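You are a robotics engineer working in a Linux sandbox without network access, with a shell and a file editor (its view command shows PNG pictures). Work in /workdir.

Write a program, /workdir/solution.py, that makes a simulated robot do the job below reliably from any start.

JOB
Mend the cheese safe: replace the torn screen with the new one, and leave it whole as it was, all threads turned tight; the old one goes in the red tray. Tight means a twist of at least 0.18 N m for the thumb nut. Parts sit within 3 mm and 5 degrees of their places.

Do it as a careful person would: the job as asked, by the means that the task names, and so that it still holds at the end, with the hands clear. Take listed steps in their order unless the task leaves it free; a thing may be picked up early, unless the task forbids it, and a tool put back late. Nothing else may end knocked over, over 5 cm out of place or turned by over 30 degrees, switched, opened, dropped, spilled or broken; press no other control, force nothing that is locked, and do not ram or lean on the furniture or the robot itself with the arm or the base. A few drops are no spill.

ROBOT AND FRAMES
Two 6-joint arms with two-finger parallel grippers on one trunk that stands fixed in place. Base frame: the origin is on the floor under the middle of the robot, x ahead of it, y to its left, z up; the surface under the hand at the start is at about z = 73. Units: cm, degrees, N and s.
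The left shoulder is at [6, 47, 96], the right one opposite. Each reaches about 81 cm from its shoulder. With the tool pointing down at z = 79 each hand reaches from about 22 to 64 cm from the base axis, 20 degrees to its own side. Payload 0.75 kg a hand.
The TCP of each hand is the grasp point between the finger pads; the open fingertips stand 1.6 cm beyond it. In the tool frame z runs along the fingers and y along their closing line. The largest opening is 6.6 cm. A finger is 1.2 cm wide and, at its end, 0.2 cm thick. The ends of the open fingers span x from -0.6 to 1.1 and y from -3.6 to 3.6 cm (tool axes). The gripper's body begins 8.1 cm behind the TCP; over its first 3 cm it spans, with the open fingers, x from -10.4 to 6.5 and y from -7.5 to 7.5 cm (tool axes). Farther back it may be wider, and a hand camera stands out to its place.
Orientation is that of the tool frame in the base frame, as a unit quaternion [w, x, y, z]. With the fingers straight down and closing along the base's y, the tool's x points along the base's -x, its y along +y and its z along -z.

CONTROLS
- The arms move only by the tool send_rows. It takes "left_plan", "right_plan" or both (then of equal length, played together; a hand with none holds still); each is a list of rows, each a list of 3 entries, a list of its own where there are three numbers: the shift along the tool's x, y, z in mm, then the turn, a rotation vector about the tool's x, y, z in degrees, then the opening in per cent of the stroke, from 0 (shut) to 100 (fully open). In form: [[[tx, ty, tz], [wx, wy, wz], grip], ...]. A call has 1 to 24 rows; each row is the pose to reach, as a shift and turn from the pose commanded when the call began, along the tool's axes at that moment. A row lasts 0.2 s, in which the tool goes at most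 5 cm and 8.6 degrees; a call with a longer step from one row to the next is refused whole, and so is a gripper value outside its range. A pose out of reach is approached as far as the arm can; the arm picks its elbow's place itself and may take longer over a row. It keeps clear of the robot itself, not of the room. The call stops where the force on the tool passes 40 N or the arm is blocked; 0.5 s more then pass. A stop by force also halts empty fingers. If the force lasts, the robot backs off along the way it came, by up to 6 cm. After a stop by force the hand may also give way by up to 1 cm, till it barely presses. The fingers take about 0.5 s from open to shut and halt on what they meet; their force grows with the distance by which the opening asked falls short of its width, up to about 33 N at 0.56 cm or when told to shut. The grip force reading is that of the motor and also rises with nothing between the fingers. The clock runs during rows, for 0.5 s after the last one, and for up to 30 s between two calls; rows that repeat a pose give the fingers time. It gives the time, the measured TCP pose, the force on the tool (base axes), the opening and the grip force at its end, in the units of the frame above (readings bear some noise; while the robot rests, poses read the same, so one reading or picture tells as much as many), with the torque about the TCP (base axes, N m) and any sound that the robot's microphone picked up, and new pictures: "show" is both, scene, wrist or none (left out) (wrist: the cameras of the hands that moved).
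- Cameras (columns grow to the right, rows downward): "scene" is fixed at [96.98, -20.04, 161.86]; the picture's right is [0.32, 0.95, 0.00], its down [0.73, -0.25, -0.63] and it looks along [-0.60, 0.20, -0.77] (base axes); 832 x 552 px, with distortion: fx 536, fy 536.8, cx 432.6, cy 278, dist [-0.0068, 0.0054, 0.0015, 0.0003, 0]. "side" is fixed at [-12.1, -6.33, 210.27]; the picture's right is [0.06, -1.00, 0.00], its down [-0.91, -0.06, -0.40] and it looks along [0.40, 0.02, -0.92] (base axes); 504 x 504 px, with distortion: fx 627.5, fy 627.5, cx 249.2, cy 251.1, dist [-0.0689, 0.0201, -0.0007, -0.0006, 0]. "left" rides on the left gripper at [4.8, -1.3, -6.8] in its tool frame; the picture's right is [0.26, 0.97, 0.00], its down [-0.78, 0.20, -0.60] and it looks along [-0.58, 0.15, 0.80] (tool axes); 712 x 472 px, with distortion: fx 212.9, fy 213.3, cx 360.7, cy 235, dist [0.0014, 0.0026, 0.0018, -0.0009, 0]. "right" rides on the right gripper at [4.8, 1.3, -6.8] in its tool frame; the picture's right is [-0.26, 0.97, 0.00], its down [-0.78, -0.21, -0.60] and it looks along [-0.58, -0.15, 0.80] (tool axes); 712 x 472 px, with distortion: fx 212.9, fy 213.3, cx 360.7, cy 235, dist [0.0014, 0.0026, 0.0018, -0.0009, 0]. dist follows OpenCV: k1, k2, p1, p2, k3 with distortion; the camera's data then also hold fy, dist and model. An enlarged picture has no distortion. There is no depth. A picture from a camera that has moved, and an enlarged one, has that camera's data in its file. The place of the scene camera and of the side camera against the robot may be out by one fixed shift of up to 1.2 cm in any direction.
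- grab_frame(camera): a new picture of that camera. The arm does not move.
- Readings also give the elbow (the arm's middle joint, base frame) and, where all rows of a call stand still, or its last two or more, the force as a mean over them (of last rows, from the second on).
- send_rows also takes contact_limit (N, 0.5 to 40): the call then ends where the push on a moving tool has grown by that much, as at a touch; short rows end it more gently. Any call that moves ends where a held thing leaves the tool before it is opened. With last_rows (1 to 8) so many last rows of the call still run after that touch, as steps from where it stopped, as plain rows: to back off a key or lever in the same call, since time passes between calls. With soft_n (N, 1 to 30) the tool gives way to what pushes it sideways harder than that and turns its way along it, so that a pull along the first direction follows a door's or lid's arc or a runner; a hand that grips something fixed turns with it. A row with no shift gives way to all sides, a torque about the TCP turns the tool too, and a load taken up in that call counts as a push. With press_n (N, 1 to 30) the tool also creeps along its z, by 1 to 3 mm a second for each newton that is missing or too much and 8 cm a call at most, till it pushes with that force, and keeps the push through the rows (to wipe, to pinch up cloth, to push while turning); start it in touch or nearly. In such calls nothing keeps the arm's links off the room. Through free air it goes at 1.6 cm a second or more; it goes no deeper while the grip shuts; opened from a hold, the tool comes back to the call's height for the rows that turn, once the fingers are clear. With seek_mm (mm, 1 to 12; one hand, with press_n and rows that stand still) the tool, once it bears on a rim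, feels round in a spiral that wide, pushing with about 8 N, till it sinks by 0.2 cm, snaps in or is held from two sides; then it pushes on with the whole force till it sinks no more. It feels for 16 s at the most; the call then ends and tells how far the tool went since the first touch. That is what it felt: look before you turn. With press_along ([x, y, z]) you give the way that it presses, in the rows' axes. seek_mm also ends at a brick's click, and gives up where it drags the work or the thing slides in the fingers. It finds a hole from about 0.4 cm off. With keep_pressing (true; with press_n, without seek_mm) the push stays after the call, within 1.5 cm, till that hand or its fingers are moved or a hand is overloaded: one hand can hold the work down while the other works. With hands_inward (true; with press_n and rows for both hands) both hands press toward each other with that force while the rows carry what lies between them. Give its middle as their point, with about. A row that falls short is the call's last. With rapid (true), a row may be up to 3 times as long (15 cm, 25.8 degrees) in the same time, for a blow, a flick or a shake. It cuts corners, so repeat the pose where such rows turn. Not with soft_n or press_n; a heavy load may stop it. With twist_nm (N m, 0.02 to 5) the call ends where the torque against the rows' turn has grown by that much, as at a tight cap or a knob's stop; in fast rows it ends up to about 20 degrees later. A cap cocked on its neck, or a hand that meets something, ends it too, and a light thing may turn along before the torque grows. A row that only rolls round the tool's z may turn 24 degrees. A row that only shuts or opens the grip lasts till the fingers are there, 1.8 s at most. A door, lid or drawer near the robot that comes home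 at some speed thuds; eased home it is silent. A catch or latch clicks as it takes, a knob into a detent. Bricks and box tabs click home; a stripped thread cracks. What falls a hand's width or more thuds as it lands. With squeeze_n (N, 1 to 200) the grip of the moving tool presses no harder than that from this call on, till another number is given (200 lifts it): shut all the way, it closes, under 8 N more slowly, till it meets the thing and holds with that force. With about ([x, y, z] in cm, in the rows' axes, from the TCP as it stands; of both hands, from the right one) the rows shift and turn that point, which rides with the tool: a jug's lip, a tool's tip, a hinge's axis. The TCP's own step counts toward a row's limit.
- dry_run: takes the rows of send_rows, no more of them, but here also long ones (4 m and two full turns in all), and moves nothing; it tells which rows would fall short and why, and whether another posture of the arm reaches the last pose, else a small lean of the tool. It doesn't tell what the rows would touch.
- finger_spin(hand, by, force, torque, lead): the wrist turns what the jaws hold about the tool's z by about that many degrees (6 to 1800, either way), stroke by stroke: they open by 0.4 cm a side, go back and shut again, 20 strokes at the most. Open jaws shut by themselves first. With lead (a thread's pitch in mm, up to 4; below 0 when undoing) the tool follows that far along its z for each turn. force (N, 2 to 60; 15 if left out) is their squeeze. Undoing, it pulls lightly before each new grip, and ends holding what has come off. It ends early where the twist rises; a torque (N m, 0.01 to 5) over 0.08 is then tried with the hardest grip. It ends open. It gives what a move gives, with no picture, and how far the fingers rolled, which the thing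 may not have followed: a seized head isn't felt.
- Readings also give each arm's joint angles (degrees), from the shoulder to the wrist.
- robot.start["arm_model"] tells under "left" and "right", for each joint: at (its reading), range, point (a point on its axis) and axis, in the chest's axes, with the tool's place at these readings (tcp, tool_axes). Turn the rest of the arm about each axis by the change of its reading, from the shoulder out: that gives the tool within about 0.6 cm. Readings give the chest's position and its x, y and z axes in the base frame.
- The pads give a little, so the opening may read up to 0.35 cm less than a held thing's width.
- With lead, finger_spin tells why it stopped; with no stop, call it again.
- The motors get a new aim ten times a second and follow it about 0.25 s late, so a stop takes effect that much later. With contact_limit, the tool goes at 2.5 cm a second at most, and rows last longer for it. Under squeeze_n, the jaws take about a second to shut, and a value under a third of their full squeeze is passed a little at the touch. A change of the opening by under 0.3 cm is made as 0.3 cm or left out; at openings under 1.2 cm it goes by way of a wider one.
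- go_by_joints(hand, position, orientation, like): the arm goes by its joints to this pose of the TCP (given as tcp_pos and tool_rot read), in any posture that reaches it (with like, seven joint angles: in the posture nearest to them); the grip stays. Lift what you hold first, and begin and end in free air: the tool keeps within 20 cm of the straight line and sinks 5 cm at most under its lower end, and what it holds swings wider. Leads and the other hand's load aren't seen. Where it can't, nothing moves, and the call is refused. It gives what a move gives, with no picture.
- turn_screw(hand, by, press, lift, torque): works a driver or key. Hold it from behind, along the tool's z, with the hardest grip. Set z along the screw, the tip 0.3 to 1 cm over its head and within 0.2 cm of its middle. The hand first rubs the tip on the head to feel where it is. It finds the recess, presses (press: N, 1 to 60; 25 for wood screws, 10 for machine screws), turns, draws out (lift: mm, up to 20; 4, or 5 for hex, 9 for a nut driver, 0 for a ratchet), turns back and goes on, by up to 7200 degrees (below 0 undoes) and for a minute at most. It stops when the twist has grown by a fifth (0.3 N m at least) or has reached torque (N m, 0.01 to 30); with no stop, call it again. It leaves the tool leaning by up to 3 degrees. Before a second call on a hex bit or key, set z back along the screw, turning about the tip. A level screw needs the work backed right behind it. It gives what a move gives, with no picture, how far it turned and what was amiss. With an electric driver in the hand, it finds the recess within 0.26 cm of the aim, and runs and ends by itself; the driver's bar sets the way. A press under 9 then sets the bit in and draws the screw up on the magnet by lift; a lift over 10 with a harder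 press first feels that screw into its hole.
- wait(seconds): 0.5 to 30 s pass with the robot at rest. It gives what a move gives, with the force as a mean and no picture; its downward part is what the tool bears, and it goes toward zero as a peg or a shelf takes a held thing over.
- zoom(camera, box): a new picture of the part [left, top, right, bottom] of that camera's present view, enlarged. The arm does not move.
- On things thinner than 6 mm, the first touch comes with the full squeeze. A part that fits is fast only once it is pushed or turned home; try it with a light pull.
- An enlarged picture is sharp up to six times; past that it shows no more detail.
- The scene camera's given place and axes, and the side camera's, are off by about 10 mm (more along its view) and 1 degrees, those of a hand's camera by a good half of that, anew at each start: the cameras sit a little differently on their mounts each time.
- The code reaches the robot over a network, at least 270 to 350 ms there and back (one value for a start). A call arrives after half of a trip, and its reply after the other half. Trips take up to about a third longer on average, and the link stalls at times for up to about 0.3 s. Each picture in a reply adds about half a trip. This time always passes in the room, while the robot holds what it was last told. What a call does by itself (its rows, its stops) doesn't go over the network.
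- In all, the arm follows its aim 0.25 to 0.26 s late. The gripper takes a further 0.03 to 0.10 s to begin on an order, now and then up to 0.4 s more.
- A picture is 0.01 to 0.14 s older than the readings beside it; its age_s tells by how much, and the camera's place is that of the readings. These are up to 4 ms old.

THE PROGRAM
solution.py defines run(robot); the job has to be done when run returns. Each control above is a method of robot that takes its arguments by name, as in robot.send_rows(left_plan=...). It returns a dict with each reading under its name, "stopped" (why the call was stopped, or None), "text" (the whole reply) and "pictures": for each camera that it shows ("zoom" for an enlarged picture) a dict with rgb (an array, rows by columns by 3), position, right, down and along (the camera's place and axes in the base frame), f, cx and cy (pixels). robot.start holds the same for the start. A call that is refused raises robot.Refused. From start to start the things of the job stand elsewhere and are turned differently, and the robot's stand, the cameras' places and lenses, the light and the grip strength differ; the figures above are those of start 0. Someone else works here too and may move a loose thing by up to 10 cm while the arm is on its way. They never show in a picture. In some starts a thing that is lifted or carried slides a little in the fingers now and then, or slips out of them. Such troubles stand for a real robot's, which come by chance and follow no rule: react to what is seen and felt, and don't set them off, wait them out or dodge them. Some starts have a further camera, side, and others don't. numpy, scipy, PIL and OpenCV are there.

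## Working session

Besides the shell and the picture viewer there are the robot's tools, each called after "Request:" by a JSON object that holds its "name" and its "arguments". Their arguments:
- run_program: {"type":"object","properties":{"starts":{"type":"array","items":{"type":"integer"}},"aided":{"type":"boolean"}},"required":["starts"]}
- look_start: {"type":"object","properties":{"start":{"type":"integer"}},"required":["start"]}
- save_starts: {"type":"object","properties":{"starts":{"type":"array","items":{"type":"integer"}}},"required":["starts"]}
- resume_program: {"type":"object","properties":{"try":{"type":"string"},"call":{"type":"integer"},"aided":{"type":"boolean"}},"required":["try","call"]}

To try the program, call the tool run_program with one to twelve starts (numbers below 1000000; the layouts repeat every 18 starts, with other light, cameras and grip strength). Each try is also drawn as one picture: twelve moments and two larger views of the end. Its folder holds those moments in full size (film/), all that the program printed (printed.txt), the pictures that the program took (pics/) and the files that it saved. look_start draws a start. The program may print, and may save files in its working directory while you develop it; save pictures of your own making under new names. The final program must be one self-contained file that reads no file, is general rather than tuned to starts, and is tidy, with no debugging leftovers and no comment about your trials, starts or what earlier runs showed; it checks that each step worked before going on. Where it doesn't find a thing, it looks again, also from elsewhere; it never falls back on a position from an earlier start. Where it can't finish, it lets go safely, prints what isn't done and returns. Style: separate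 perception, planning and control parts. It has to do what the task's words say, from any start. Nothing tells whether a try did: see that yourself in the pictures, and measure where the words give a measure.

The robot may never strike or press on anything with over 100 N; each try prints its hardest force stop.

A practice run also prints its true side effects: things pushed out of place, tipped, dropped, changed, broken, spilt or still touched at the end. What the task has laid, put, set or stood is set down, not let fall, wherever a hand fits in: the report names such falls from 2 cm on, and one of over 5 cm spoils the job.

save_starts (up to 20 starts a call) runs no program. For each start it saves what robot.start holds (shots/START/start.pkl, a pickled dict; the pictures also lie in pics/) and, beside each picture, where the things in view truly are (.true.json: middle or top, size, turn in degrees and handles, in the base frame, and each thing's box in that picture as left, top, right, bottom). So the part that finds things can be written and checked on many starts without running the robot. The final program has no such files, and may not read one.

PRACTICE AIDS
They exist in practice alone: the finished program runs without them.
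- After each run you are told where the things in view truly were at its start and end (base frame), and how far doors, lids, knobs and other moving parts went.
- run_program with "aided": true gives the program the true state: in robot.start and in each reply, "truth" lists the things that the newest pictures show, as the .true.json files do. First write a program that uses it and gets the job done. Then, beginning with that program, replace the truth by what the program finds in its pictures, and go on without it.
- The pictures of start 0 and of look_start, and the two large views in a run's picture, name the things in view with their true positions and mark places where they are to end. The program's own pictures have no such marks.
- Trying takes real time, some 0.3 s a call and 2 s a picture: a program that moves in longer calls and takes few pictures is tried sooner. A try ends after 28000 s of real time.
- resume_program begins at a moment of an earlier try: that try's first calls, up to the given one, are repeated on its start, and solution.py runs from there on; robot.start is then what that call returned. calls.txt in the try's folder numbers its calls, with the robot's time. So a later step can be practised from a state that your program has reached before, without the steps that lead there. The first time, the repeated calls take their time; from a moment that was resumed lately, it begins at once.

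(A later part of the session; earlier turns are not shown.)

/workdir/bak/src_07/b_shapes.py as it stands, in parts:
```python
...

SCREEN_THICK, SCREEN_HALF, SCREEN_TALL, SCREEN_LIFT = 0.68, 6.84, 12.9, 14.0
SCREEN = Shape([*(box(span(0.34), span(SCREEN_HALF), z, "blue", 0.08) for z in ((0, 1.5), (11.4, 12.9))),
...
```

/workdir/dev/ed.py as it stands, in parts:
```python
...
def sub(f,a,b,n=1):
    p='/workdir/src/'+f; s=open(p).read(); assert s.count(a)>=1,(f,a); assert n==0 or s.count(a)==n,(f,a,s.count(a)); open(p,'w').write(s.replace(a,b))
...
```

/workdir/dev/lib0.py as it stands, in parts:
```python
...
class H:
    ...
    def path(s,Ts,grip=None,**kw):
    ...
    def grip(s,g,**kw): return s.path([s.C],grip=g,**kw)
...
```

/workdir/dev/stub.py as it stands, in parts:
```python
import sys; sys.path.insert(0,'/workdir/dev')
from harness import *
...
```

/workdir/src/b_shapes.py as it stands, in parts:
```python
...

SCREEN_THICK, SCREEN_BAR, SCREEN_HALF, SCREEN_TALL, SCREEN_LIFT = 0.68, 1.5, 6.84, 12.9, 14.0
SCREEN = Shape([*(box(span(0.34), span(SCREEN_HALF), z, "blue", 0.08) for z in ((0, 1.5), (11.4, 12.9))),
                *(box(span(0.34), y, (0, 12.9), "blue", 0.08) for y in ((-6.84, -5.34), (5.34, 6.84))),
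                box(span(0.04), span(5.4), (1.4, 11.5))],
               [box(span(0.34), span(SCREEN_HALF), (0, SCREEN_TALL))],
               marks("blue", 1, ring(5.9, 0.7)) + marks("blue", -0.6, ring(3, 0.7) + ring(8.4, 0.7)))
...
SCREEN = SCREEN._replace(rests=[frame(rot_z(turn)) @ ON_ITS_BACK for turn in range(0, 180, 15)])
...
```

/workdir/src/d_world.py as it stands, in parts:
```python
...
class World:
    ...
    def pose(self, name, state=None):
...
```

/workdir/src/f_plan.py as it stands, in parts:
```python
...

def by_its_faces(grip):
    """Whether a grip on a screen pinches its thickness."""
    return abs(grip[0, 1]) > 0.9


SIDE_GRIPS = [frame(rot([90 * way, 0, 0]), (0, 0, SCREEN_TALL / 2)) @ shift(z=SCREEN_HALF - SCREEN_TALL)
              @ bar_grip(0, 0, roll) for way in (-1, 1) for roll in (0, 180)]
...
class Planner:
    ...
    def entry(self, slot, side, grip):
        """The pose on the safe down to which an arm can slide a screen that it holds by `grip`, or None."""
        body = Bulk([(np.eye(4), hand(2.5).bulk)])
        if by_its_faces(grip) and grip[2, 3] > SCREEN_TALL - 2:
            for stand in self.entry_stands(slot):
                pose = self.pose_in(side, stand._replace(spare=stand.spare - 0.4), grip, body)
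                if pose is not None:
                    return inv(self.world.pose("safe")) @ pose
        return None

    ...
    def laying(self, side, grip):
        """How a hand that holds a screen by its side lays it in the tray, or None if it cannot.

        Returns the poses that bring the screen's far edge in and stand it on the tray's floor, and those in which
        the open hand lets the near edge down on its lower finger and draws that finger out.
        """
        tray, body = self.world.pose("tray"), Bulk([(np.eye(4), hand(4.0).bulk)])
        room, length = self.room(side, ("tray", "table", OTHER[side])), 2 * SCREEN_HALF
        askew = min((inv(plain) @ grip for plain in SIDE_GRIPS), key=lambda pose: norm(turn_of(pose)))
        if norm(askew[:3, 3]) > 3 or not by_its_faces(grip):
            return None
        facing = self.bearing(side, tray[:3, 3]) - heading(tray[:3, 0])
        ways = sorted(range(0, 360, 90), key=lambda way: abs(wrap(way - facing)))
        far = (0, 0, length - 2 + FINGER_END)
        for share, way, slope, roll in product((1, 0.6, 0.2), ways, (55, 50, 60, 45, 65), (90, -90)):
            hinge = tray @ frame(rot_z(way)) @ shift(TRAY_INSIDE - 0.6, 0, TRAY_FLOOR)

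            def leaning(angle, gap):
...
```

```bash
cd /workdir && cat src/d_world.py src/h_crew.py
```

```text
# ======================================================================== perception: the world

class Belief:
    """A joint Gaussian over named groups of six numbers."""

    def __init__(self):
        self.mean, self.cov, self.slots = np.zeros(0), np.zeros((0, 0)), {}

    def reset(self, name, spread):
        if name not in self.slots:
            self.slots[name] = np.arange(6) + len(self.mean)
            self.mean, self.cov = np.pad(self.mean, (0, 6)), np.pad(self.cov, (0, 6))
        self.fade(name, np.zeros(6), spread)

    def of(self, name):
        return self.mean[self.slots[name]]

    def spread(self, name):
        return np.sqrt(abs(self.cov.diagonal()[self.slots[name]]))

    def fade(self, name, keep, spread):
        """Keep a share of what is known of a group and let the rest go back to `spread` about zero."""
        at = self.slots[name]
        self.mean[at] *= keep
        self.cov[at] *= keep[:, None]
        self.cov[:, at] *= keep
        self.loosen(name, np.sqrt(1 - keep ** 2) * spread)

    def loosen(self, name, spread):
        at = self.slots[name]
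        self.cov[at, at] += np.square(spread)

    def linearise(self, predict, names):
        """A predicted pose and how it is nudged by each number of the named groups."""
        pose = predict(self.mean)
        back, slopes = inv(pose), np.zeros((6, len(self.mean)))
        for index in np.concatenate([self.slots[name] for name in names]):
            if self.cov[index, index] > 0:
                trial = self.mean.copy()
                trial[index] += 0.01
                slopes[:, index] = step_of(back @ predict(trial)) / 0.01
        return pose, slopes

    def measure(self, slopes, miss, noise):
        """Take in a measurement that missed its prediction by `miss`."""
        doubt = slopes @ self.cov @ slopes.T
        self.learn(slopes, doubt @ np.linalg.solve(doubt + np.diag(noise ** 2), miss), np.diag(noise ** -2))

    def learn(self, slopes, step, information):
        """Take in a fit that moved the predicted pose by `step`."""
        cross = self.cov @ slopes.T
        doubt = slopes @ cross
        self.mean = self.mean + cross @ np.linalg.solve(doubt + 1e-8 * np.eye(6), step)
        self.cov = self.cov - cross @ information @ inv(np.eye(6) + doubt @ information) @ cross.T
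        self.cov = (self.cov + self.cov.T) / 2


Sighting = namedtuple("Sighting", "share count surprise")
Thing = namedtuple("Thing", "parent pivot pose shape")


def on_table(across, turn):
    """The spread of a pose that is free only in the table's plane."""
    return across, across, 0, 0, 0, turn


def between_pads(pose, shape):
    """A held thing's pose in the tool frame, as the pads centre it and square it up."""
    if shape is SCREEN and abs(pose[1, 0]) < 0.7:
        return pose
    axis, kept = (pose[:3, 0], (0, 1, 0)) if shape is SCREEN else (pose[:3, 2], (1, 0, 1))
    pose = PADS @ frame(rot(np.degrees(np.cross(axis, axis * kept / norm(axis * kept))))) @ inv(PADS) @ pose
    return shift(y=-pose[1, 3]) @ pose


def footing(pose, shape, level):
    """The upright frame at some level under the middle of a thing, however that lies."""
    middle = apply(pose, (0, 0, extent(shape)[1] / 2))
    return frame(rot_z(heading(pose[:3, 1]) - 90), (*middle[:2], level))


def alike(first, second, shape):
    """Whether two poses of a thing are turned the same way, as far as that can be seen."""
    change = inv(first) @ second
    return tilt(change) < 15 if shape is NUT else norm(turn_of(change)) < 10


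class World:
    """Where the hands, the cameras and the things truly are, as far as the pictures have shown.

    Each thing hangs from a parent at a nominal pose, with an unknown nudge about a pivot. Each arm has unknown
    fixed offsets in its joints, and some play that changes as it moves.
    """
    JOINT_OFFSETS = (1.3, 0.7, 0.7, 3.0, 1.0, 1.8)
    JOINT_PLAY = np.array([0.08, 0.1, 0.12, 0.2, 0.2, 0.2])
    IN_HAND = np.array([0.15, 0.05, 0.15, 0.6, 2.5, 0.6])
    SLID = np.array([0.35, 0.05, 0.35, 0.6, 6.0, 0.6])
    DROOPED = np.array([0.2, 0.1, 0.2, 6.0, 6.0, 2.0])

    def __init__(self, start):
        self.belief, self.things, self.gains = Belief(), {}, {}
        self.arms = {side: Kinematics(start, side) for side in ("left", "right")}
        self.joints = {side: arm.home for side, arm in self.arms.items()}
        self.openings = {side: start[side + "_opening"] for side in self.arms}
        self.put("table", None, shift(z=TABLE_HEIGHT), (0, 0, 0.4, 0, 0, 0), TABLE)
        for side in self.arms:
            self.belief.reset(side, self.JOINT_OFFSETS)
            self.belief.reset(side + " play", self.JOINT_PLAY)
        self.cameras = list(start["pictures"])
        for camera, data in start["pictures"].items():
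            pose = Picture(camera, data).pose
            if camera in self.arms:
                self.put(camera + " camera", camera, inv(self.arms[camera].tool) @ pose,
                         (0.4, 0.4, 0.6, 0.3, 0.3, 0.3))
            else:
                self.put(camera + " camera", None, pose, (0.9, 0.9, 1.3, 0.8, 0.8, 0.8))

    def put(self, name, parent, pose, spread, shape=None, pivot=None):
        """Begin anew with a thing, at `pose` in its parent's frame."""
        shape = shape or (self.shape(name) if name in self.things else NOTHING)
        pivot = pose if pivot is None else pivot
        self.things[name] = Thing(parent, pivot, inv(pivot) @ pose, shape)
        self.belief.reset(name, spread)

    def hold(self, name, side, pose, spread):
        """Let a thing go along with a hand from now on, at `pose` in its tool frame."""
        self.put(name, side, pose, spread, pivot=PADS)

    def forget(self, name):
        self.things.pop(name, None)

    def root(self, name):
        """What a thing rests on or in that itself stands on the table or is in a hand."""
        if name in self.arms or self.things[name].parent in ("table", *self.arms):
            return name
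        return self.root(self.things[name].parent)

    def held(self, side):
        return [name for name, thing in self.things.items() if thing.parent == side and thing.shape.bulk]

    def reshape(self, name, shape):
        self.things[name] = self.things[name]._replace(shape=shape)

    def moved_to(self, side, joints):
        keep = np.exp(-abs(joints - self.joints[side]).max() / 25 - abs(joints - self.joints[side]) / 4)
        self.belief.fade(side + " play", keep, self.JOINT_PLAY)
        self.joints[side] = joints

    def offsets(self, side, state=None):
        state = self.belief.mean if state is None else state
        return state[self.belief.slots[side]] + state[self.belief.slots[side + " play"]]

    def pose(self, name, state=None):
        if name is None:
            return np.eye(4)
        state = self.belief.mean if state is None else state
        if name in self.arms:
            return self.arms[name].forward(self.joints[name] + self.offsets(name, state))
        thing = self.things[name]
        return self.pose(thing.parent, state) @ thing.pivot @ nudge(state[self.belief.slots[name]]) @ thing.pose

    def within(self, outer, name, state=None):
        """The pose of one thing in another's frame."""
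        return inv(self.pose(outer, state)) @ self.pose(name, state)

    def groups(self, name):
        if name is None:
            return set()
        return {name, name + " play"} if name in self.arms else {name} | self.groups(self.things[name].parent)

    def expect(self, outer, name):
        """The pose of one thing in another's frame, its slopes and its covariance."""
        pose, slopes = self.belief.linearise(lambda state: self.within(outer, name, state),
                                             self.groups(outer) ^ self.groups(name))
        return pose, slopes, slopes @ self.belief.cov @ slopes.T

    def shape(self, name):
        return hand(round(self.openings[name], 2)) if name in self.arms else self.things[name].shape

    def cover(self, name):
        """The solids with which a thing hides others. The tray is known by its outline but is hollow."""
        return TRAY.bulk if self.shape(name) is TRAY else self.shape(name).solids

    def ground(self, point, without):
        """The height over the table of the top of whatever lies under a point."""
        tops = [0.0]
        for name, thing in self.things.items():
            if thing.shape.solids and without not in (name, self.root(name)) and thing.parent not in self.arms:
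                pose = self.within("table", name)
                line = apply(inv(pose), [(*point[:2], 40), (*point[:2], -5)])
                tops += [apply(pose, solid.corners)[:, 2].max() for solid in thing.shape.bulk
                         if solid.hides(line[0], line[1:])[0]]
        return max(tops)

    def landed(self, place, name):
        """A thing's place, lifted on to anything low that lies there."""
        step = self.ground(place[:3, 3], name) - place[2, 3]
        return shift(z=step * (abs(step) < 3.2)) @ place

    def picture(self, camera, data):
        picture = Picture(camera, data, self.gains.get(camera, 1.0))
        if camera in self.arms:
            tool = picture.pose @ inv(self.things[camera + " camera"].pivot)
            self.moved_to(camera, self.arms[camera].inverse(tool))
        return picture

    def balance(self, picture):
        """Set a camera's white balance by the white roof on the safe."""
        points = ring(2, ROOF_TOP) + ring(4, ROOF_TOP) + ring(6, ROOF_TOP, 8)
        pixels = picture.project(apply(self.within(picture.camera + " camera", "safe"), points))
        samples = picture.rgb[tuple(pixels[picture.inside(pixels)].round().astype(int).T[::-1])]
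        samples = samples[samples.min(1) > 0.6 * np.percentile(samples.min(1), 90)] if len(samples) else samples
        if len(samples) >= 10:
            self.gains[picture.camera] = 200 / np.median(samples, 0)
            picture.set_gain(self.gains[picture.camera])

    def observe(self, picture, name, search=False):
        """Look for a thing where it is expected and learn from it. Returns the sighting, or None."""
        camera, solids = picture.camera + " camera", self.shape(name).solids
        expected, slopes, doubt = self.expect(camera, name)
        screens = [(self.within(camera, other), self.cover(other)) for other in [*self.things, *self.arms]
                   if other != name and self.shape(other).solids and not (search and self.root(other) == name)]
        guesses = [None] + (rough_poses(picture, solids, expected, doubt, screens) if search else [])
        fits = [fit_outline(picture, solids, expected, doubt, screens, guess) for guess in guesses]
        fit = max(filter(None, fits), key=lambda fit: fit.share * fit.count, default=None)
        if fit:
            step = step_of(inv(expected) @ fit.pose)
            surprise = step @ np.linalg.solve(doubt + 1e-8 * np.eye(6), step)
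            SEEN(picture, name, fit, step, surprise)
            if fit.share >= 0.5 and surprise < 60:
                self.belief.learn(slopes, step, fit.information)
                return Sighting(fit.share, fit.count, surprise)
        return None

    def best_of(self, name, trials, enough):
        """Settle on the one of some ways of observing a thing that the pictures bear out best. Returns its sightings.

        The first is favoured, and is taken at once if its sightings are good `enough`.
        """
        before, outcomes = self.belief, []
        for trial in trials:
            self.belief = deepcopy(before)
            seen = trial()
            merit = sum(each.share ** 2 * each.count * np.exp(-each.surprise / 80) for each in seen if each)
            outcomes.append((merit * (1 if outcomes else 1.15), self.belief, self.things[name], seen))
            if len(outcomes) == 1 and enough(seen):
                break
        _, self.belief, self.things[name], seen = max(outcomes, key=lambda outcome: outcome[0])
        return seen

    def choose(self, name, pictures, guesses, share):
        """Settle on the best guess at a thing's pose, or on the first if every picture shows a share of its outline.

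        Each guess holds the arguments of `put`, or none for the present belief, and tells whether to search round it.
        """
        def trial(*guess):
            if guess[:-1]:
                self.put(name, *guess[:-1])
            return [self.observe(picture, name, guess[-1]) for picture in pictures]

        return self.best_of(name, [partial(trial, *guess) for guess in guesses],
                            lambda seen: all(each and each.share > share for each in seen))

    def recheck(self, picture, name):
        """Observe what a thing stands on, then the thing. If they fit poorly, they or the arm may be farther off."""
        root = self.root(name)

        def trial(slack, play):
            self.belief.loosen(root, np.multiply(slack, self.belief.spread(root) > 0))
            if picture.camera in self.arms:
                self.belief.loosen(picture.camera + " play", play * self.JOINT_PLAY)
            return [self.observe(picture, each, play > 0) for each in dict.fromkeys((root, name))]

        return self.best_of(name, [partial(trial, on_table(0.12, 0.8), 0), partial(trial, on_table(0.8, 4), 3)],
                            lambda seen: seen[-1] and all(each.share > 0.6 > each.surprise / 40
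                                                          for each in seen if each))

    def track_held(self, name, pictures):
        """Follow a held thing, which may have slid or swung round between the pads."""
        side, shape = self.things[name].parent, self.shape(name)
        pose = inv(PADS) @ between_pads(self.within(side, name), shape)
        ways = [(0, self.IN_HAND), (0, self.SLID)]
        ways += [(0, self.DROOPED)] * bool(shape is SCREEN and abs(pose[1, 0]) < 0.7)
        ways += [(way * swing, self.IN_HAND) for swing in (6, 12, 20, 30, 45, 60) for way in (-1, 1)]
        return self.choose(name, pictures, [(side, PADS @ frame(rot([0, swing, 0])) @ pose, spread, shape, PADS,
                                             spread is not self.IN_HAND) for swing, spread in ways], 0.65)


class Moved(Trouble):
    """A thing is not where it was last seen."""

    def __init__(self, name):
        super().__init__(f"the {name} is not where it was")
        self.name = name


class Crew:
    """Both arms with their eyes: getting about, finding things, taking them and putting them down."""
    AWAY = shift(z=-100)
    DRAGGED = (1.3, 1.3, 1.3, 8, 8, 8)

    def __init__(self, robot):
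        self.robot, self.world = robot, World(robot.start)
        self.plan = Planner(self.world)
        self.arms = {side: Arm(robot, self.world, side) for side in OTHER}
        self.watchers = []
        for side, arm in self.arms.items():
            arm.partner = self.arms[OTHER[side]]

    def look(self, camera):
        return self.world.picture(camera, self.robot.grab_frame(camera=camera)["pictures"][camera])

    def travel(self, side, pose):
        if norm(step_of(inv(pose) @ self.arms[side].pose) / (1, 1, 1, 4, 4, 4)) > 1.5:
            path = self.plan.route(side, pose)
            if path is None:
                raise Trouble(f"there is no clear way for the {side} arm")
            self.arms[side].follow(path)

    def retire(self, *sides, swing=0):
        """Bring hands to rest, the empty ones wide open, so that their cameras see the most."""
        for side in sides or OTHER:
            self.travel(side, self.plan.rest(side, swing))
            if not self.arms[side].loaded:
                self.arms[side].open_to(WIDEST)

    def withdraw(self, side):
        """Let go of anything that is not being carried, and draw the hand up clear of everything."""
        arm = self.arms[side]
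        if not arm.loaded and arm.grip == 0 and not arm.empty:
            arm.open_to(arm.opening + 1.5)
        way = self.plan.way_out(side)
        if norm(way[:3, 3] - arm.pose[:3, 3]) > 1:
            arm.go(way, 0.7, free=False)

    def regard(self, side, target, distance, **ways):
        """Point a hand's camera at a place. Returns its picture, or None if the arm cannot get there."""
        path = self.plan.view(side, target, distance, **ways)
        if path is None:
            return None
        self.arms[side].follow(path)
        return self.look(side)

    # -------------------------------------------------------------------- finding things

    def survey(self, swing=0):
        """Pictures of the whole table from all cameras."""
        self.retire(swing=swing)
        return [Survey(self.world, self.look(camera)) for camera in self.world.cameras]

    def find(self, name, shape, areas, spread=on_table(2, 5), hints=()):
        """Search for a thing at any hinted places, then in the areas that are given for some levels."""
        self.world.put(name, "table", self.AWAY, np.zeros(6), shape)
        if any(self.inspect(name, place, spread) for place in hints):
            return
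        for swing in (0, 25, -25):
            for place in likely_places(self.survey(swing), shape, areas)[:3]:
                if self.inspect(name, place, spread):
                    return
                areas = {level: area & ~near(place[:3, 3], 3) for level, area in areas.items()}
        raise Trouble(f"the {name} was not found")

    def views(self, name):
        """Pictures of a thing from close by, from one side after another."""
        world, (half, height) = self.world, extent(self.world.shape(name))
        leans = np.roll(range(10, 61, 5), -4 * (world.shape(name) is NUT))
        for swing in (0, 40, -40, 75):
            pose = world.pose(name)
            middle = apply(pose, (0, 0, height * (0.85 if tilt(pose) < 20 else 0.5)))
            sides = sorted(self.plan.by_distance(middle), key=lambda side: self.arms[side].loaded)
            for side, distance in product(sides, (8, 14, 24)):
                self.retire(OTHER[side])
                bearings = [self.plan.bearing(side, middle) + turn for turn in (swing, -swing, swing / 2, 0)]
                picture = self.regard(side, middle, distance + half, bearings=bearings, leans=leans)
                if picture:
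                    yield picture
                    break

    def inspect(self, name, place, spread):
        """Whether a thing is at or near a place. It has to lie the same way in two views in a row."""
        world, shape, level, before = self.world, self.world.shape(name), place[2, 3], None
        world.put(name, "table", place @ shape.rests[0], spread)
        for picture in self.views(name):
            if before is None:
                places = [Survey(world, picture, name).best_place(shape, near(place[:3, 3], 12), level)[1], place]
                world.put(name, "table", places[0] @ shape.rests[0], spread)
                if picture.camera not in world.gains:
                    world.balance(picture)
            else:
                places = [footing(before, shape, level)]
            places = [world.landed(each, name) for each in places]
            guesses = [("table", each @ rest, spread, shape, each, True) for each in places for rest in shape.rests]
            seen, = world.choose(name, [picture], [(True,)] * (before is not None) + guesses, 0.7 + (shape is NUT))
            if not seen or seen.share < 0.6:
                break
            if before is not None and alike(before, world.within("table", name), shape):
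                return True
            before = world.within("table", name)
        world.put(name, "table", self.AWAY, np.zeros(6))
        return False

    def confirm(self, picture, name):
        """Make sure that a thing is where it should be, or at least the safe that holds it."""
        root, seen = self.world.root(name), self.world.recheck(picture, name)
        if not (seen[-1] or (root == "safe" and seen[0] and seen[0].count > 80)):
            raise Moved(root)

    # -------------------------------------------------------------------- taking and putting

    def approach(self, side, name, grip, opening):
        """Bring an open hand down round a thing. `grip` gives the hand's pose from the thing's."""
        arm = self.arms[side]

        def target(height=0.0):
            return shift(z=height) @ grip(self.world.pose(name))

        arm.open_to(opening)
        self.travel(side, self.plan.overhead(side, target(), target(7)[2, 3]))
        self.confirm(self.look(side), name)
        arm.go(target(2.8), 1.5)
        self.confirm(self.look(side), name)
        arm.go(target(), 0.7)
        self.confirm(self.look(side), name)
        arm.settle(target(), 0.15, 0.15, 3)

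    def grasp(self, side, name, width):
        arm = self.arms[side]
        arm.shut()
        NOTE("grasp", name, side, arm.opening, arm.reading("grip_force"))
        if not width - 0.45 < arm.opening < width + 0.25:
            arm.open_to(width + 2)
            raise Moved(name)
        arm.loaded = True
        self.world.hold(name, side, self.world.within(side, name), (0.15, 0.2, 0.15, 1.5, 1.5, 1.5))
        self.world.observe(self.look(side), name)
        self.world.belief.loosen(side + " play", World.JOINT_PLAY)

    def lift(self, side, name, grip, width):
        """Take a thing and lift it clear. `grip` gives the hand's pose from the thing's."""
        arm = self.arms[side]
        self.retire(OTHER[side])
        self.approach(side, name, grip, width + 2)
        self.grasp(side, name, width)
        arm.draw_up(Planner.LIFT, 0.4)
        self.feel(side, name)
        arm.go(self.plan.overhead(side, arm.pose, arm.pose[2, 3] + 2), 1.0)

    def feel(self, side, name):
        """See how a held thing lies in the hand, a screen also from afar. Returns the hand's picture."""
        cameras = [side] + ["scene"] * (self.world.shape(name) is SCREEN)
        pictures = [self.look(camera) for camera in cameras]
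        self.world.track_held(name, pictures)
        return pictures[0]

    def holding(self, side, name, place):
        """The hand's pose that puts what it holds at `place`."""
        return place @ self.world.within(name, side)

    def set_down(self, side, name, place):
        """Put what a hand holds on the table, and draw the hand up."""
        arm, world, shape = self.arms[side], self.world, self.world.shape(name)
        NOTE("park", name, place[:3, 3])
        self.retire(OTHER[side])
        self.travel(side, shift(z=6) @ self.holding(side, name, place))
        self.feel(side, name)
        arm.go(shift(z=1.2) @ self.holding(side, name, place), 1.2)
        self.feel(side, name)
        arm.go(shift(z=-0.15) @ self.holding(side, name, place), 0.3, free=False)
        place = footing(world.within("table", name), shape, 0)
        arm.open_to(arm.opening + 2)
        world.put(name, "table", place @ shape.rests[0], on_table(0.3, 2 * (shape is not NUT)), pivot=place)
        arm.rise(6, 1.0)

    # -------------------------------------------------------------------- fitting things into the safe

    def watch(self, side, name):
        """See how a held thing stands on the safe, and return its pose there."""
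        world, pictures = self.world, [self.look(camera) for camera in (side, *self.watchers)]
        for picture in pictures[:-1]:
            world.observe(picture, "safe")
        self.confirm(pictures[-1], "safe")
        world.track_held(name, pictures)
        for picture in pictures * (name + " stud" in world.things):
            world.observe(picture, name + " stud")
        return world.within("safe", name)

    def over_safe(self, side, name, place, height=0.0):
        """The hand's pose that puts what it holds at some height over a place on the safe."""
        return shift(z=height) @ self.holding(side, name, self.world.pose("safe") @ place)

    def present(self, side, name, place, outside=0.0):
        """Bring a held thing over a place on the safe, and the other hand to where it can look on."""
        world, watcher, half = self.world, OTHER[side], max(extent(self.world.shape(name))[0], 4)
        beside = shift(*outside * place[:2, 3] / max(norm(place[:2, 3]), 1)) @ place
        above, self.watchers, change = self.over_safe(side, name, beside), [], self.plan.setbacks % 3
        self.retire(watcher)
        self.travel(side, self.plan.overhead(side, above, above[2, 3] + 3))
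        self.feel(side, name)
        for swing in ((-35, 35), (25, -25), (-45, 15))[change]:
            middle = (world.pose("safe") @ place)[:3, 3] - (0, 0, 0.4 * half)
            bearings = [self.plan.bearing(watcher, middle) + turn for turn in (swing, swing / 2, 0)]
            path = self.plan.view(watcher, middle, 9 + 1.2 * half + 1.5 * change, bearings, (60, 50, 40))
            if path:
                self.arms[watcher].follow(path)
                self.watchers = [watcher]
                self.watch(side, name)
        for stop in (beside, place)[not outside:]:
            self.arms[side].go(self.over_safe(side, name, stop, 1.4), 0.6)
            self.watch(side, name)

    def coax(self, side, name, places):
        """Take a held thing through poses on the safe. Returns the hand's last aim."""
        poses = [self.plan.swung(side, self.over_safe(side, name, place), -0.8, 12) for place in places]
        self.arms[side].send(self.arms[side].commands_for(poses), free=False)
        return poses[-1]

    def fit_in(self, side, name, mouth, fitting):
        """Feel a held part into the mouth of its place, one end after the other, each in ever lower sweeps."""
        def offsets():
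            return apply(inv(mouth) @ self.world.within("safe", name), fitting.ends) - fitting.ends

        def within_reach(end):
            tilted = mouth @ with_ends(fitting, sweep(fitting, end, False, 0.6, 0)[-1])
            return self.plan.reaches(side, [self.over_safe(side, name, tilted)], spare=-0.4)

        heights, lead, entered, level = (0.6, 0.3, -0.1, -0.35, -0.55), self.plan.setbacks % 2, False, 0
        stood = self.world.pose("safe")
        for count in range(45):
            lead = next((end for end in (lead, 1 - lead) if entered or within_reach(end)), None)
            if lead is None:
                raise Trouble(f"the {name} lies too far askew in the hand")
            aims, first = sweep(fitting, lead, entered, heights[level], count), offsets()
            first[:, 2] = np.maximum(first[:, 2], aims[0, :, 2])
            aim = self.coax(side, name, [mouth @ with_ends(fitting, ends) for ends in (first, first, *aims)])
            self.watch(side, name)
            height = offsets()[(lead + entered) % 2, 2]
            NOTE("felt", name, lead, entered, heights[level], (offsets() - aims[-1]).ravel())
            self.arms[side].make_up(aim, max(height - heights[level], 0) * (-0.28 < height < 0.25))
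            NOTE("ends", offsets().ravel())
            low = offsets()[:, 2] < -0.28 + 0.13 * entered * (np.arange(2) == lead)
            astray = (abs(offsets()[:, :2]) > fitting.slack).any(1)
            inside = low & ~astray
            if inside.all():
                return
            if abs(offsets()).max() > 2.6 or norm(step_of(inv(stood) @ self.world.pose("safe")) / self.DRAGGED) > 1:
                break
            if inside.any() != entered or (low & astray).any():
                entered, level = inside.any(), int(not (low & astray).any())
            else:
                level = (level + 1) % len(heights)
                lead = lead if level else 1 - lead
            lead = int(inside.argmax()) if entered else lead
        raise Trouble(f"the {name} would not go into its place")

    def push_home(self, side, name, seat):
        """Slide a part that has entered its place down to its seat, in stages."""
        height = (inv(seat) @ self.world.within("safe", name))[2, 3]
        stages = np.linspace(height, -0.3, int(height / 3.2) + 2)
        for top, bottom in zip(stages, stages[1:]):
            self.coax(side, name, raised(seat, *np.linspace(top, bottom, 10)[1:]))
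            found = inv(seat) @ self.watch(side, name)
            NOTE("pushed", bottom, step_of(found), self.arms[side].reading("force"))
            if found[2, 3] > max(bottom + 0.9, 0.35):
                raise Trouble(f"the {name} has jammed")
```

```bash
cd /workdir && cat dev/ed.py && cat > /tmp/e1.py <<'EOF'
import sys; sys.path.insert(0,'/workdir/dev')
from ed import *
sub('b_shapes','SCREEN_THICK, SCREEN_BAR, SCREEN_HALF, SCREEN_TALL, SCREEN_LIFT = 0.68, 1.5, 6.84, 12.9, 14.0','SCREEN_THICK, SCREEN_HALF, SCREEN_TALL, SCREEN_LIFT = 0.68, 6.84, 12.9, 14.0')
sub('f_plan','''def by_its_faces(grip):
    """Whether a grip on a screen pinches its thickness."""
    return abs(grip[0, 1]) > 0.9


''','')
sub('f_plan','if by_its_faces(grip) and grip[2, 3] > SCREEN_TALL - 2:','if grip[2, 3] > SCREEN_TALL - 2:')
sub('f_plan','if norm(askew[:3, 3]) > 3 or not by_its_faces(grip):','if norm(askew[:3, 3]) > 3:')
sub('d_world','''    if shape is SCREEN and abs(pose[1, 0]) < 0.7:
        return pose
''','')
sub('d_world','''    DROOPED = np.array([0.2, 0.1, 0.2, 6.0, 6.0, 2.0])
''','')
sub('d_world','''        ways += [(0, self.DROOPED)] * bool(shape is SCREEN and abs(pose[1, 0]) < 0.7)
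''','')
EOF
sed -n 1,5p /tmp/e1.py >/dev/null; cat dev/stub.py
```

```text
"tiny editing helpers"
import re
def sub(f,a,b,n=1):
    p='/workdir/src/'+f; s=open(p).read(); assert s.count(a)>=1,(f,a); assert n==0 or s.count(a)==n,(f,a,s.count(a)); open(p,'w').write(s.replace(a,b))
def span_of(s,name):
    m=re.search(r'^( *)(def|class) '+name+r'\b',s,re.M); assert m,name
    ind=len(m[1]); e=re.search(r'\n+(?= {0,%d}[^\s)])'%ind,s[m.end():])
    return m.start(),(m.end()+e.start() if e else len(s.rstrip('\n')))
def fn(f,name,new):
    "replace a def (empty text removes it)"
    p='/workdir/src/'+f; s=open(p).read(); a,b=span_of(s,name)
    s=s[:a]+new.strip('\n')+s[b:] if new else s[:a]+s[b:].lstrip('\n')
    open(p,'w').write(s)
def after(f,name,new):
    p='/workdir/src/'+f; s=open(p).read(); a,b=span_of(s,name); gap='\n\n' if new.lstrip('\n').startswith(' ') else '\n\n\n'
    open(p,'w').write(s[:b]+gap+new.strip('\n')+s[b:])
import sys; sys.path.insert(0,'/workdir/dev')
from harness import *
def run(robot):
    auto(robot)
```

```bash
cd /workdir && cat src/g_control.py && cat dev/harness.py
```

```text
# ======================================================================== control

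class Stopped(Trouble):
    """The robot ended a move early."""


class Arm:
    """Takes one hand to true poses, making up for its joints' offsets, sag and friction.

    A joint comes to rest at its aim, plus its sag, less what it sticks. The sag, the sticking and the pose that
    the robot takes as commanded are only roughly known, and are learnt from every move through free air.
    """
    STICK = np.array([0.2, 0.7, 0.48, 0.11, 0.1, 0.26])
    SAG_DOUBT = np.full(6, 0.22)

    def __init__(self, robot, world, side):
        self.robot, self.world, self.side, self.kinematics = robot, world, side, world.arms[side]
        self.habits, self.grip, self.loaded, self.partner = Belief(), 100.0, False, None
        self.habits.reset("sag", self.SAG_DOUBT)
        self.habits.reset("stick", 0.2 * self.STICK)
        self.take_in(robot.start)
        self.guess_command()

    def take_in(self, reply):
        self.reply = reply
        joints = self.reading("joint angles")[Kinematics.JOINTS]
        self.world.moved_to(self.side, self.kinematics.refined(joints, self.reading("tcp_pos")))
        self.world.openings[self.side] = self.opening

    def reading(self, name):
        return np.array(self.reply[f"{self.side}_{name}"])

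    @property
    def pose(self):
        return self.world.pose(self.side)

    @property
    def joints(self):
        return self.world.joints[self.side]

    @property
    def opening(self):
        return float(self.reading("opening"))

    @property
    def empty(self):
        return self.opening < 0.15

    @property
    def twist(self):
        """The torque that the wrist's last joint bears, with its friction."""
        return -float(self.reading("wrist_torque") @ self.pose[:3, 2])

    @property
    def stick(self):
        return self.STICK + self.habits.of("stick")

    def guess_command(self):
        """Begin anew from the readings, where the robot has moved the commanded pose by itself."""
        self.command, self.way = self.kinematics.forward(self.joints - self.kinematics.sag(self.joints)), np.zeros(6)
        self.pivot = shift(*self.command[:3, 3])
        self.habits.reset("command", (0.4, 0.4, 0.6, 0.6, 0.6, 0.6))

    def learn(self, travel):
        keep = np.full(6, np.exp(-abs(travel).max() / 12))
        self.habits.fade("sag", keep, self.SAG_DOUBT)
        self.habits.fade("stick", keep ** 0.25, 0.2 * self.STICK)
        self.habits.loosen("command", np.full(6, 0.015))
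        tool, jacobian = self.kinematics.jacobian(self.joints)
        levers = np.eye(6)
        levers[:3, 3:] = np.radians(np.cross(np.eye(3), tool[:3, 3] - self.pivot[:3, 3])).T
        sag = self.kinematics.sag(self.joints) + self.habits.of("sag")
        miss = self.joints - (self.kinematics.inverse(self.command) + sag - self.way * self.stick)
        noise = np.where((abs(travel) > 0.03) & (abs(self.way) > 0.9), 0.18, 0.1 + 3 * self.STICK)
        self.habits.measure(np.hstack([np.eye(6), -np.diag(self.way), np.linalg.solve(jacobian, levers)]), miss, noise)
        self.command = self.pivot @ nudge(self.habits.of("command")) @ inv(self.pivot) @ self.command
        self.habits.mean[self.habits.slots["command"]] = 0

    def send(self, commands, grips=None, free=True, **options):
        """Play commanded poses as rows. `free` tells that the hand touches nothing fixed."""
        grips, before = [self.grip] * len(commands) if grips is None else grips, self.joints
        for first in range(0, len(commands), 24):
            batch = list(zip(commands, grips))[first:first + 24]
            steps = [step_of(inv(self.command) @ command) for command, _ in batch]
            rows = [[(10 * step[:3]).tolist(), step[3:].tolist(), float(grip)] for step, (_, grip) in zip(steps, batch)]
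            try:
                self.take_in(self.robot.send_rows(**{self.side + "_plan": rows}, **options))
            except self.robot.Refused as refusal:
                raise Trouble(f"the robot refused a move: {refusal}") from refusal
            self.command, self.grip = batch[-1]
            if self.reply["stopped"]:
                self.partner.take_in(self.reply)
                for arm in (self, self.partner):
                    arm.guess_command()
                raise Stopped(f"the {self.side} arm {self.reply['stopped']}")
            if self.loaded and self.empty:
                raise Stopped(f"the {self.side} hand has lost what it held")
        if free and abs(self.joints - before).max() > 0.1:
            self.learn(self.joints - before)

    def joints_for(self, pose):
        """The readings that the joints give when the hand truly is at `pose`."""
        return self.kinematics.inverse(pose) - self.world.offsets(self.side)

    def rows_to(self, last, command, widest=8.4):
        step = step_of(inv(last) @ command)
        count = int(max(norm(step[:3]) / 4.8, norm(step[3:]) / widest)) + 1
        return [blend(last, command, (row + 1) / count) for row in range(count)]

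    def commands_for(self, poses, widest=8.4):
        """The commands that take the hand through true poses, each joint led by what it sticks."""
        commands, joints = [self.command], self.joints
        for pose in poses:
            ahead = self.joints_for(pose)
            if not self.kinematics.manages(pose, ahead):
                raise Trouble(f"the {self.side} arm cannot take the pose that is needed")
            self.way, joints = np.clip(self.way + 8 * (ahead - joints), -1, 1), ahead
            sag = self.kinematics.sag(ahead) + self.habits.of("sag") * np.exp(-abs(ahead - self.joints).max() / 12)
            commands += self.rows_to(commands[-1], self.kinematics.forward(ahead - sag + self.way * self.stick), widest)
        return commands[1:]

    def follow(self, poses, **options):
        """Go through poses, easing into the last one."""
        before = poses[-2] if len(poses) > 1 else self.pose
        if norm(step_of(inv(before) @ poses[-1]) / (1, 1, 1, 3, 3, 3)) > 0.8:
            poses = poses[:-1] + [blend(before, poses[-1], share) for share in (0.55, 0.88, 1)]
        self.send(self.commands_for(poses), **options)

    def go(self, pose, pace=2.0, **options):
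        """A straight move, at `pace` cm a row at the most."""
        start = self.pose
        step = step_of(inv(start) @ pose)
        count = int(max(norm(step[:3]) / pace, norm(step[3:]) / 6.8)) + 1
        self.follow([blend(start, pose, (row + 1) / count) for row in range(count)], **options)

    def rise(self, height, pace=2.0, **options):
        self.go(shift(z=height) @ self.pose, pace, **options)

    def draw_up(self, height, pace):
        """Lift something out of its seat, making up for its weight."""
        target = shift(z=height) @ self.pose
        self.go(target, pace, free=False)
        self.settle(target, 0.3, 0.25)

    def settle(self, pose, across=0.07, upright=0.15, rounds=5):
        """Correct what friction has left of a move through free air."""
        for _ in range(rounds):
            error = pose[:3, 3] - self.pose[:3, 3]
            if norm(error[:2]) < across and abs(error[2]) < upright and norm(turn_of(pose @ inv(self.pose))) < 0.7:
                break
            short = self.joints_for(pose) - self.joints
            short *= abs(short) > 0.05
            way = np.where(short, np.sign(short), self.way)
            aim = self.kinematics.inverse(self.command) + 0.9 * short + 0.8 * (way - self.way) * self.stick
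            self.way = way
            self.send(self.rows_to(self.command, self.kinematics.forward(aim)), free=False)

    def make_up(self, aim, borne=0.0):
        """Lead the next moves by most of what the hand has missed a pose by, but for the height that it is borne up."""
        miss = self.joints - self.joints_for(shift(z=borne) @ aim)
        self.habits.mean[self.habits.slots["sag"]] += 0.7 * np.clip(miss, -1.5, 1.5)

    def open_to(self, opening):
        grip, self.loaded = min(100.0, 100 * opening / WIDEST), False
        if abs(grip - self.grip) > 1:
            self.send([self.command], [grip], free=False)

    def shut(self):
        self.send([self.command] * 3, [0.0] * 3, free=False)


"development only: logging, checkpoints, truth"
import core,time,os,pickle,copy,sys,traceback,re
from core import *
LOG=open('log.txt','a',buffering=1)
def log(*a): print(*a,file=LOG)
CUR={}
class Tap:
    "counts calls and keeps the newest truth"
    def __init__(s,robot):
        s._r=robot; s.start=robot.start; s.Refused=robot.Refused; s.n=0; s.truth=robot.start.get('truth'); s.t=robot.start.get('time_s',0); s.t0=time.time(); CUR['robot']=s
    def __getattr__(s,name):
        if name.startswith('_'): raise AttributeError(name)
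        f=getattr(s._r,name)
        def call(**kw):
            s.n+=1; r=f(**kw)
            if r.get('truth'): s.truth=r['truth']
            s.t=r.get('time_s',s.t)
            for c in r.get('pictures') or {}: open('picidx.txt','a').write(f'{s.n} {c}\n')
            extra={k:v for k,v in r.items() if not k.startswith(('left','right','chest','stopped in')) and k not in('stops so far','text','truth','pictures','time_s','arm_model','taken') and v and name!='zoom'}
            if extra: log(f'  !! call {s.n} {name}',extra)
            return r
        return call
    def __reduce__(s): return (type(None),())
    def tr(s,*names): return ' '.join(f"[{t['name']} {t.get('centre')} {t.get('yaw')} {t.get('tilt')}]" for t in s.truth or [] if t['name'] in names)
last=[None]; SAVE=[True]
def _trace(*a): last[0]=a
def _seen(p,n,f,st,su):
    k=getattr(p,'k',None) or CUR['robot'].n; p.k=k
    log(f'     see {k} {p.camera} {n} {f.share:.2f} {f.count} {st} chi {su:.1f}')
    if SAVE[0]:
        a=last[0]; pts=a[2].points
        p.dbg=draw(p,apply(f.pose,pts),a[3],im=getattr(p,'dbg',None))
        cv2.imwrite(f'dbg_{k:04d}_{p.camera}.jpg',p.dbg[...,::-1])
def _note(*a):
    r=CUR['robot']
    if a[0] in('hover','ends') and r.truth and 'world' in CUR:
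        W=CUR['world']; h=[n for sd in OTHER for n in W.held(sd)][0]; tn={'roof':'safe roof','new screen':'new screen'}.get(h,'thumb nut'); mid={'roof':2,'new screen':6.45}.get(h,.8)
        sf=get(r.truth,'cheese safe'); bel=apply(W.pose(h),(0,0,mid))-apply(W.pose('safe'),(0,0,8.8))
        if sf and get(r.truth,tn): a+=('visionerr',min((bel-(np.array(t['centre'])-sf[0]['centre']) for t in get(r.truth,tn)),key=norm))
    log(f'n{r.n} t{r.t}',*[round(float(x),2) if isinstance(x,float) else x for x in a])
core.TRACE=_trace; core.SEEN=_seen; core.NOTE=NOTE=_note
def rep(A,tag=''):
    log(f"{tag} n{A.robot.n} t{A.robot.t} P{A.pose[:3,3]} F{A.reading('force')} Tq{A.reading('wrist_torque')} o{A.opening} g{A.reading('grip_force')} q{A.joints}")
OPS=[None]; DEPTH=[0]
def _rec(cls,name):
    f=getattr(cls,name)
    def g(s,*a,**k):
        top=DEPTH[0]==0 and OPS[0] is not None and s in (CUR.get('world'),getattr(CUR.get('world'),'belief',None))
        DEPTH[0]+=1
        try: r=f(s,*a,**k)
        finally: DEPTH[0]-=1
        if top:
            R=CUR['robot']; b=a
            if name=='picture': r.k=R.n; b=(a[0],R.n)
            elif a and isinstance(a[0],Picture): b=(a[0].k,)+a[1:]
            elif name in('track_held','choose'): b=(a[0],[p.k for p in a[1]])+a[2:]
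            P_(OPS[0]).dump((name,b,k,dict(CUR['world'].openings),R.n,R.truth if name=='picture' else None)); OPS[0].flush()
        return r
    setattr(cls,name,g)
for _n in 'put hold reshape forget moved_to picture balance observe track_held choose recheck'.split(): _rec(World,_n)
_rec(Belief,'loosen')
def record(job):
    CUR['world']=job.world; OPS[0]=open('ops.pkl','wb'); P_(OPS[0]).dump(job.world)
def replay(run,hook=None,last=1e9,ck=None):
    f=open(f'/workdir/runs/{run}/ops.pkl','rb'); W=U_(f).load(); P=pics(run); got={}; n0=-1
    if ck is not None: n0,job=load(f'{run}/ck_{ck}'); W=job.world
    class R: n=0; t=0; truth=None
    CUR['robot']=R
    while True:
        try: name,a,k,W.openings,R.n,th=U_(f).load()
        except EOFError: return W
        if R.n>last: return W
        if R.n<=n0: continue
        if name=='picture': R.truth=th; got={a[1]:W.picture(a[0],P[a[1]][1]()),**dict(list(got.items())[:5])}; got[a[1]].k=a[1]; r=got[a[1]]
        elif name=='track_held' and isinstance(a[0],int): a=(a[1],[a[0]]); r=W.track_held(a[0],[got[a[1][0]]])
        elif name in('track_held','choose'): r=getattr(W,name)(a[0],[got[i] for i in a[1]],*a[2:],**k)
        elif name in('balance','observe','recheck'): r=getattr(W,name)(got[a[0]],*a[1:],**k)
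        else: r=getattr(W.belief if name=='loosen' else W,name)(*a,**k)
        if hook: hook(W,R,name,a,r)
class P_(pickle.Pickler):
    def persistent_id(s,o):
        if isinstance(o,Shape):
            for k,v in vars(core).items():
                if v is o: return k
            for e in (None,0,1,2,3):
                if o.marks and (o is open_safe(e) or o is open_safe()): return f'open_safe({e})' if o is open_safe(e) else 'open_safe()'
class OldThing(tuple):
    def __new__(c,*a): return Thing(a[0],a[1],np.eye(4),a[2]) if len(a)==3 else Thing(*a)
class U_(pickle.Unpickler):
    def find_class(s,m,n): return OldThing if n=='Thing' else super().find_class(m,n)
    def persistent_load(s,k): return eval(k,vars(core))
def ck(name,job):
    with open(f'ck_{name}.pkl','wb') as f: P_(f).dump((job.robot.n,job))
    log('ck',name,job.robot.n)
def load(path):
    n,job=U_(open('/workdir/runs/'+path+'.pkl','rb')).load(); vars(job.plan).setdefault('setbacks',0); vars(job).setdefault('watchers',[]); return n,job
def unck(robot,path):
    robot.n,job=load(path); job.robot=robot
    for a in job.arms.values(): a.robot=robot
    record(job)
    return job
def state(job):
    W=job.world
    return ' '.join(f"[{n} {W.pose(n)[:3,3]} {heading(W.pose(n)[:3,0]):.0f}]" for n in W.things if W.shape(n).solids and 'stud' not in n)
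def play(job,first=0,last=99):
    r=job.robot
    for k,(title,step,*args) in enumerate(job.steps()):
        if not first<=k<=last: continue
        log(f'== {k} {title} n{r.n} t{r.t} real {time.time()-r.t0:.0f}'); ck(str(k),job)
        try: job.attempt(step,*args) if hasattr(job,'attempt') else step(*args)
        except Exception as e:
            log(traceback.format_exc()); print('FAILED',k,title,repr(e)); return False
        log('   believe',state(job))
        if r.truth: log('   truth',' '.join(f"[{t['name']} {t.get('centre')} {t.get('yaw')} {t.get('tilt')}]" for t in r.truth if t['name'] not in('fly screen','scrap tray')))
    log(f'== end n{r.n} t{r.t} real {time.time()-r.t0:.0f}'); ck('end',job); return True

def pics(run):
    "call number -> (camera, loader)"
    idx=[l.split() for l in open(f'/workdir/runs/{run}/picidx.txt')]; fs=sorted(glob.glob(f'/workdir/runs/{run}/pics/*.png'),key=lambda f:int(os.path.basename(f).split('_')[0]))[-len(idx):]
    return {int(n):(c,lambda f=f,c=c:loadpic(run,int(os.path.basename(f).split('_')[0]),c)) for (n,c),f in zip(idx,fs)}
def auto(robot,last=99):
    "a fresh try, or the checkpoint that matches a resumed one"
    r=Tap(robot); t=robot.start['time_s']
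    if not t:
        job=Job(r); record(job); return play(job,0,last)
    best=None
    for f in sorted(glob.glob('/workdir/runs/*/log.txt')):
        for l in open(f):
            m=re.match(r'== (\w+) .*n(\d+) t([\d.]+) real',l)
            if m and abs(float(m[3])-t)<1.5:
                path=f.split('/')[-2]+'/ck_'+m[1]
                try: j=load(path)[1]
                except Exception as e: log(path,repr(e)); continue
                d=max(norm(j.arms[s].reading('tcp_pos')-robot.start[s+'_tcp_pos']) for s in OTHER); log(path,d)
                if d<1.2 and (not best or d<best[2]+.02): best=path,m[1],d
    log('resume',best); job=unck(r,best[0]); return play(job,int(best[1]),last)

def which_start(robot):
    def far(s):
        st=pickle.load(open(s+'/start.pkl','rb'))
        return norm(np.subtract(st['pictures']['scene']['position'],robot.start['pictures']['scene']['position']))+norm(np.subtract(st['left_tcp_pos'],robot.start['left_tcp_pos']))
    s=min(glob.glob('/workdir/shots/*'),key=far); return int(s.split('/')[-1]) if far(s)<.5 else None
def inject(name,skip,share):
    "practice only: let go of a carried thing part way along its (skip+1)-th route"
    travel=Crew.travel; n=[skip]
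    def t(s,side,pose):
        if name in s.world.held(side) and norm(pose[:3,3]-s.arms[side].pose[:3,3])>8:
            n[0]-=1
            if n[0]==-1:
                arm=s.arms[side]; path=s.plan.route(side,pose); arm.follow(path[:max(1,int(len(path)*share))])
                log('INJECT drop',name,s.world.pose(name)[:3,3]); arm.loaded=False
                arm.send([arm.command]*4,[100.]*4,free=False); arm.shut(); arm.loaded=True
                raise Stopped('injected drop')
        return travel(s,side,pose)
    Crew.travel=t
def trial(robot,faults={},noside=()):
    s=which_start(robot); log('start',s)
    if s in noside: robot.start['pictures'].pop('side',None)
    if s in faults: inject(*faults[s])
    return auto(robot)
```

```bash
cd /workdir && sed -i "s/sub('\([a-z]_[a-z]*\)'/sub('\1.py'/" /tmp/e1.py && python /tmp/e1.py && python dev/build.py /tmp/sol.py && wc /tmp/sol.py && cp -r src bak/src_11 && cp /tmp/sol.py bak/solution_11.py && cp dev/stub.py solution.py && cat dev/v.py
```

```text
unused ['run']
undefined []
unknown attrs []
long [] lines 2449
  2448  14187 122375 /tmp/sol.py
"compact log: v.py RUN [from_step] [to_step] [-s]"
import sys,re,glob
a=[x for x in sys.argv[1:] if x[0]!='-']; lo=int(a[1]) if len(a)>1 else 0; hi=int(a[2]) if len(a)>2 else 99; k=lo
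for f in sorted(glob.glob(f'/workdir/runs/{a[0]}/log.txt')):
    print('#####',f.split('/')[-2]); ns=0
    for l in open(f):
        if l.startswith('== ') and l.split()[1]!='end': k=int(l.split()[1]); ns=0
        if not lo<=k<=hi or l.startswith('ck'): continue
        if l.startswith('     see') and '-s' not in sys.argv:
            m=re.search(r' (\d\.\d\d) (\d+) \[.*chi (\S+)',l)
            if float(m[1])>=.55 and float(m[3])<30 or '-q' in sys.argv: continue
        if l.startswith(('   believe','   truth')) and '-t' not in sys.argv: continue
        if ' stroke ' in l and '-k' not in sys.argv:
            ns+=1
            if ns>1: continue
        if 'stops so far' in l and 'stopped' not in l: continue
        if l.startswith(('    ^','    ~')): continue
        l=re.sub(r'\s+',' ',l.rstrip()).replace('[ ','[').replace('/workdir/','')
        print(l[:400 if "-t" in sys.argv else 190])
```

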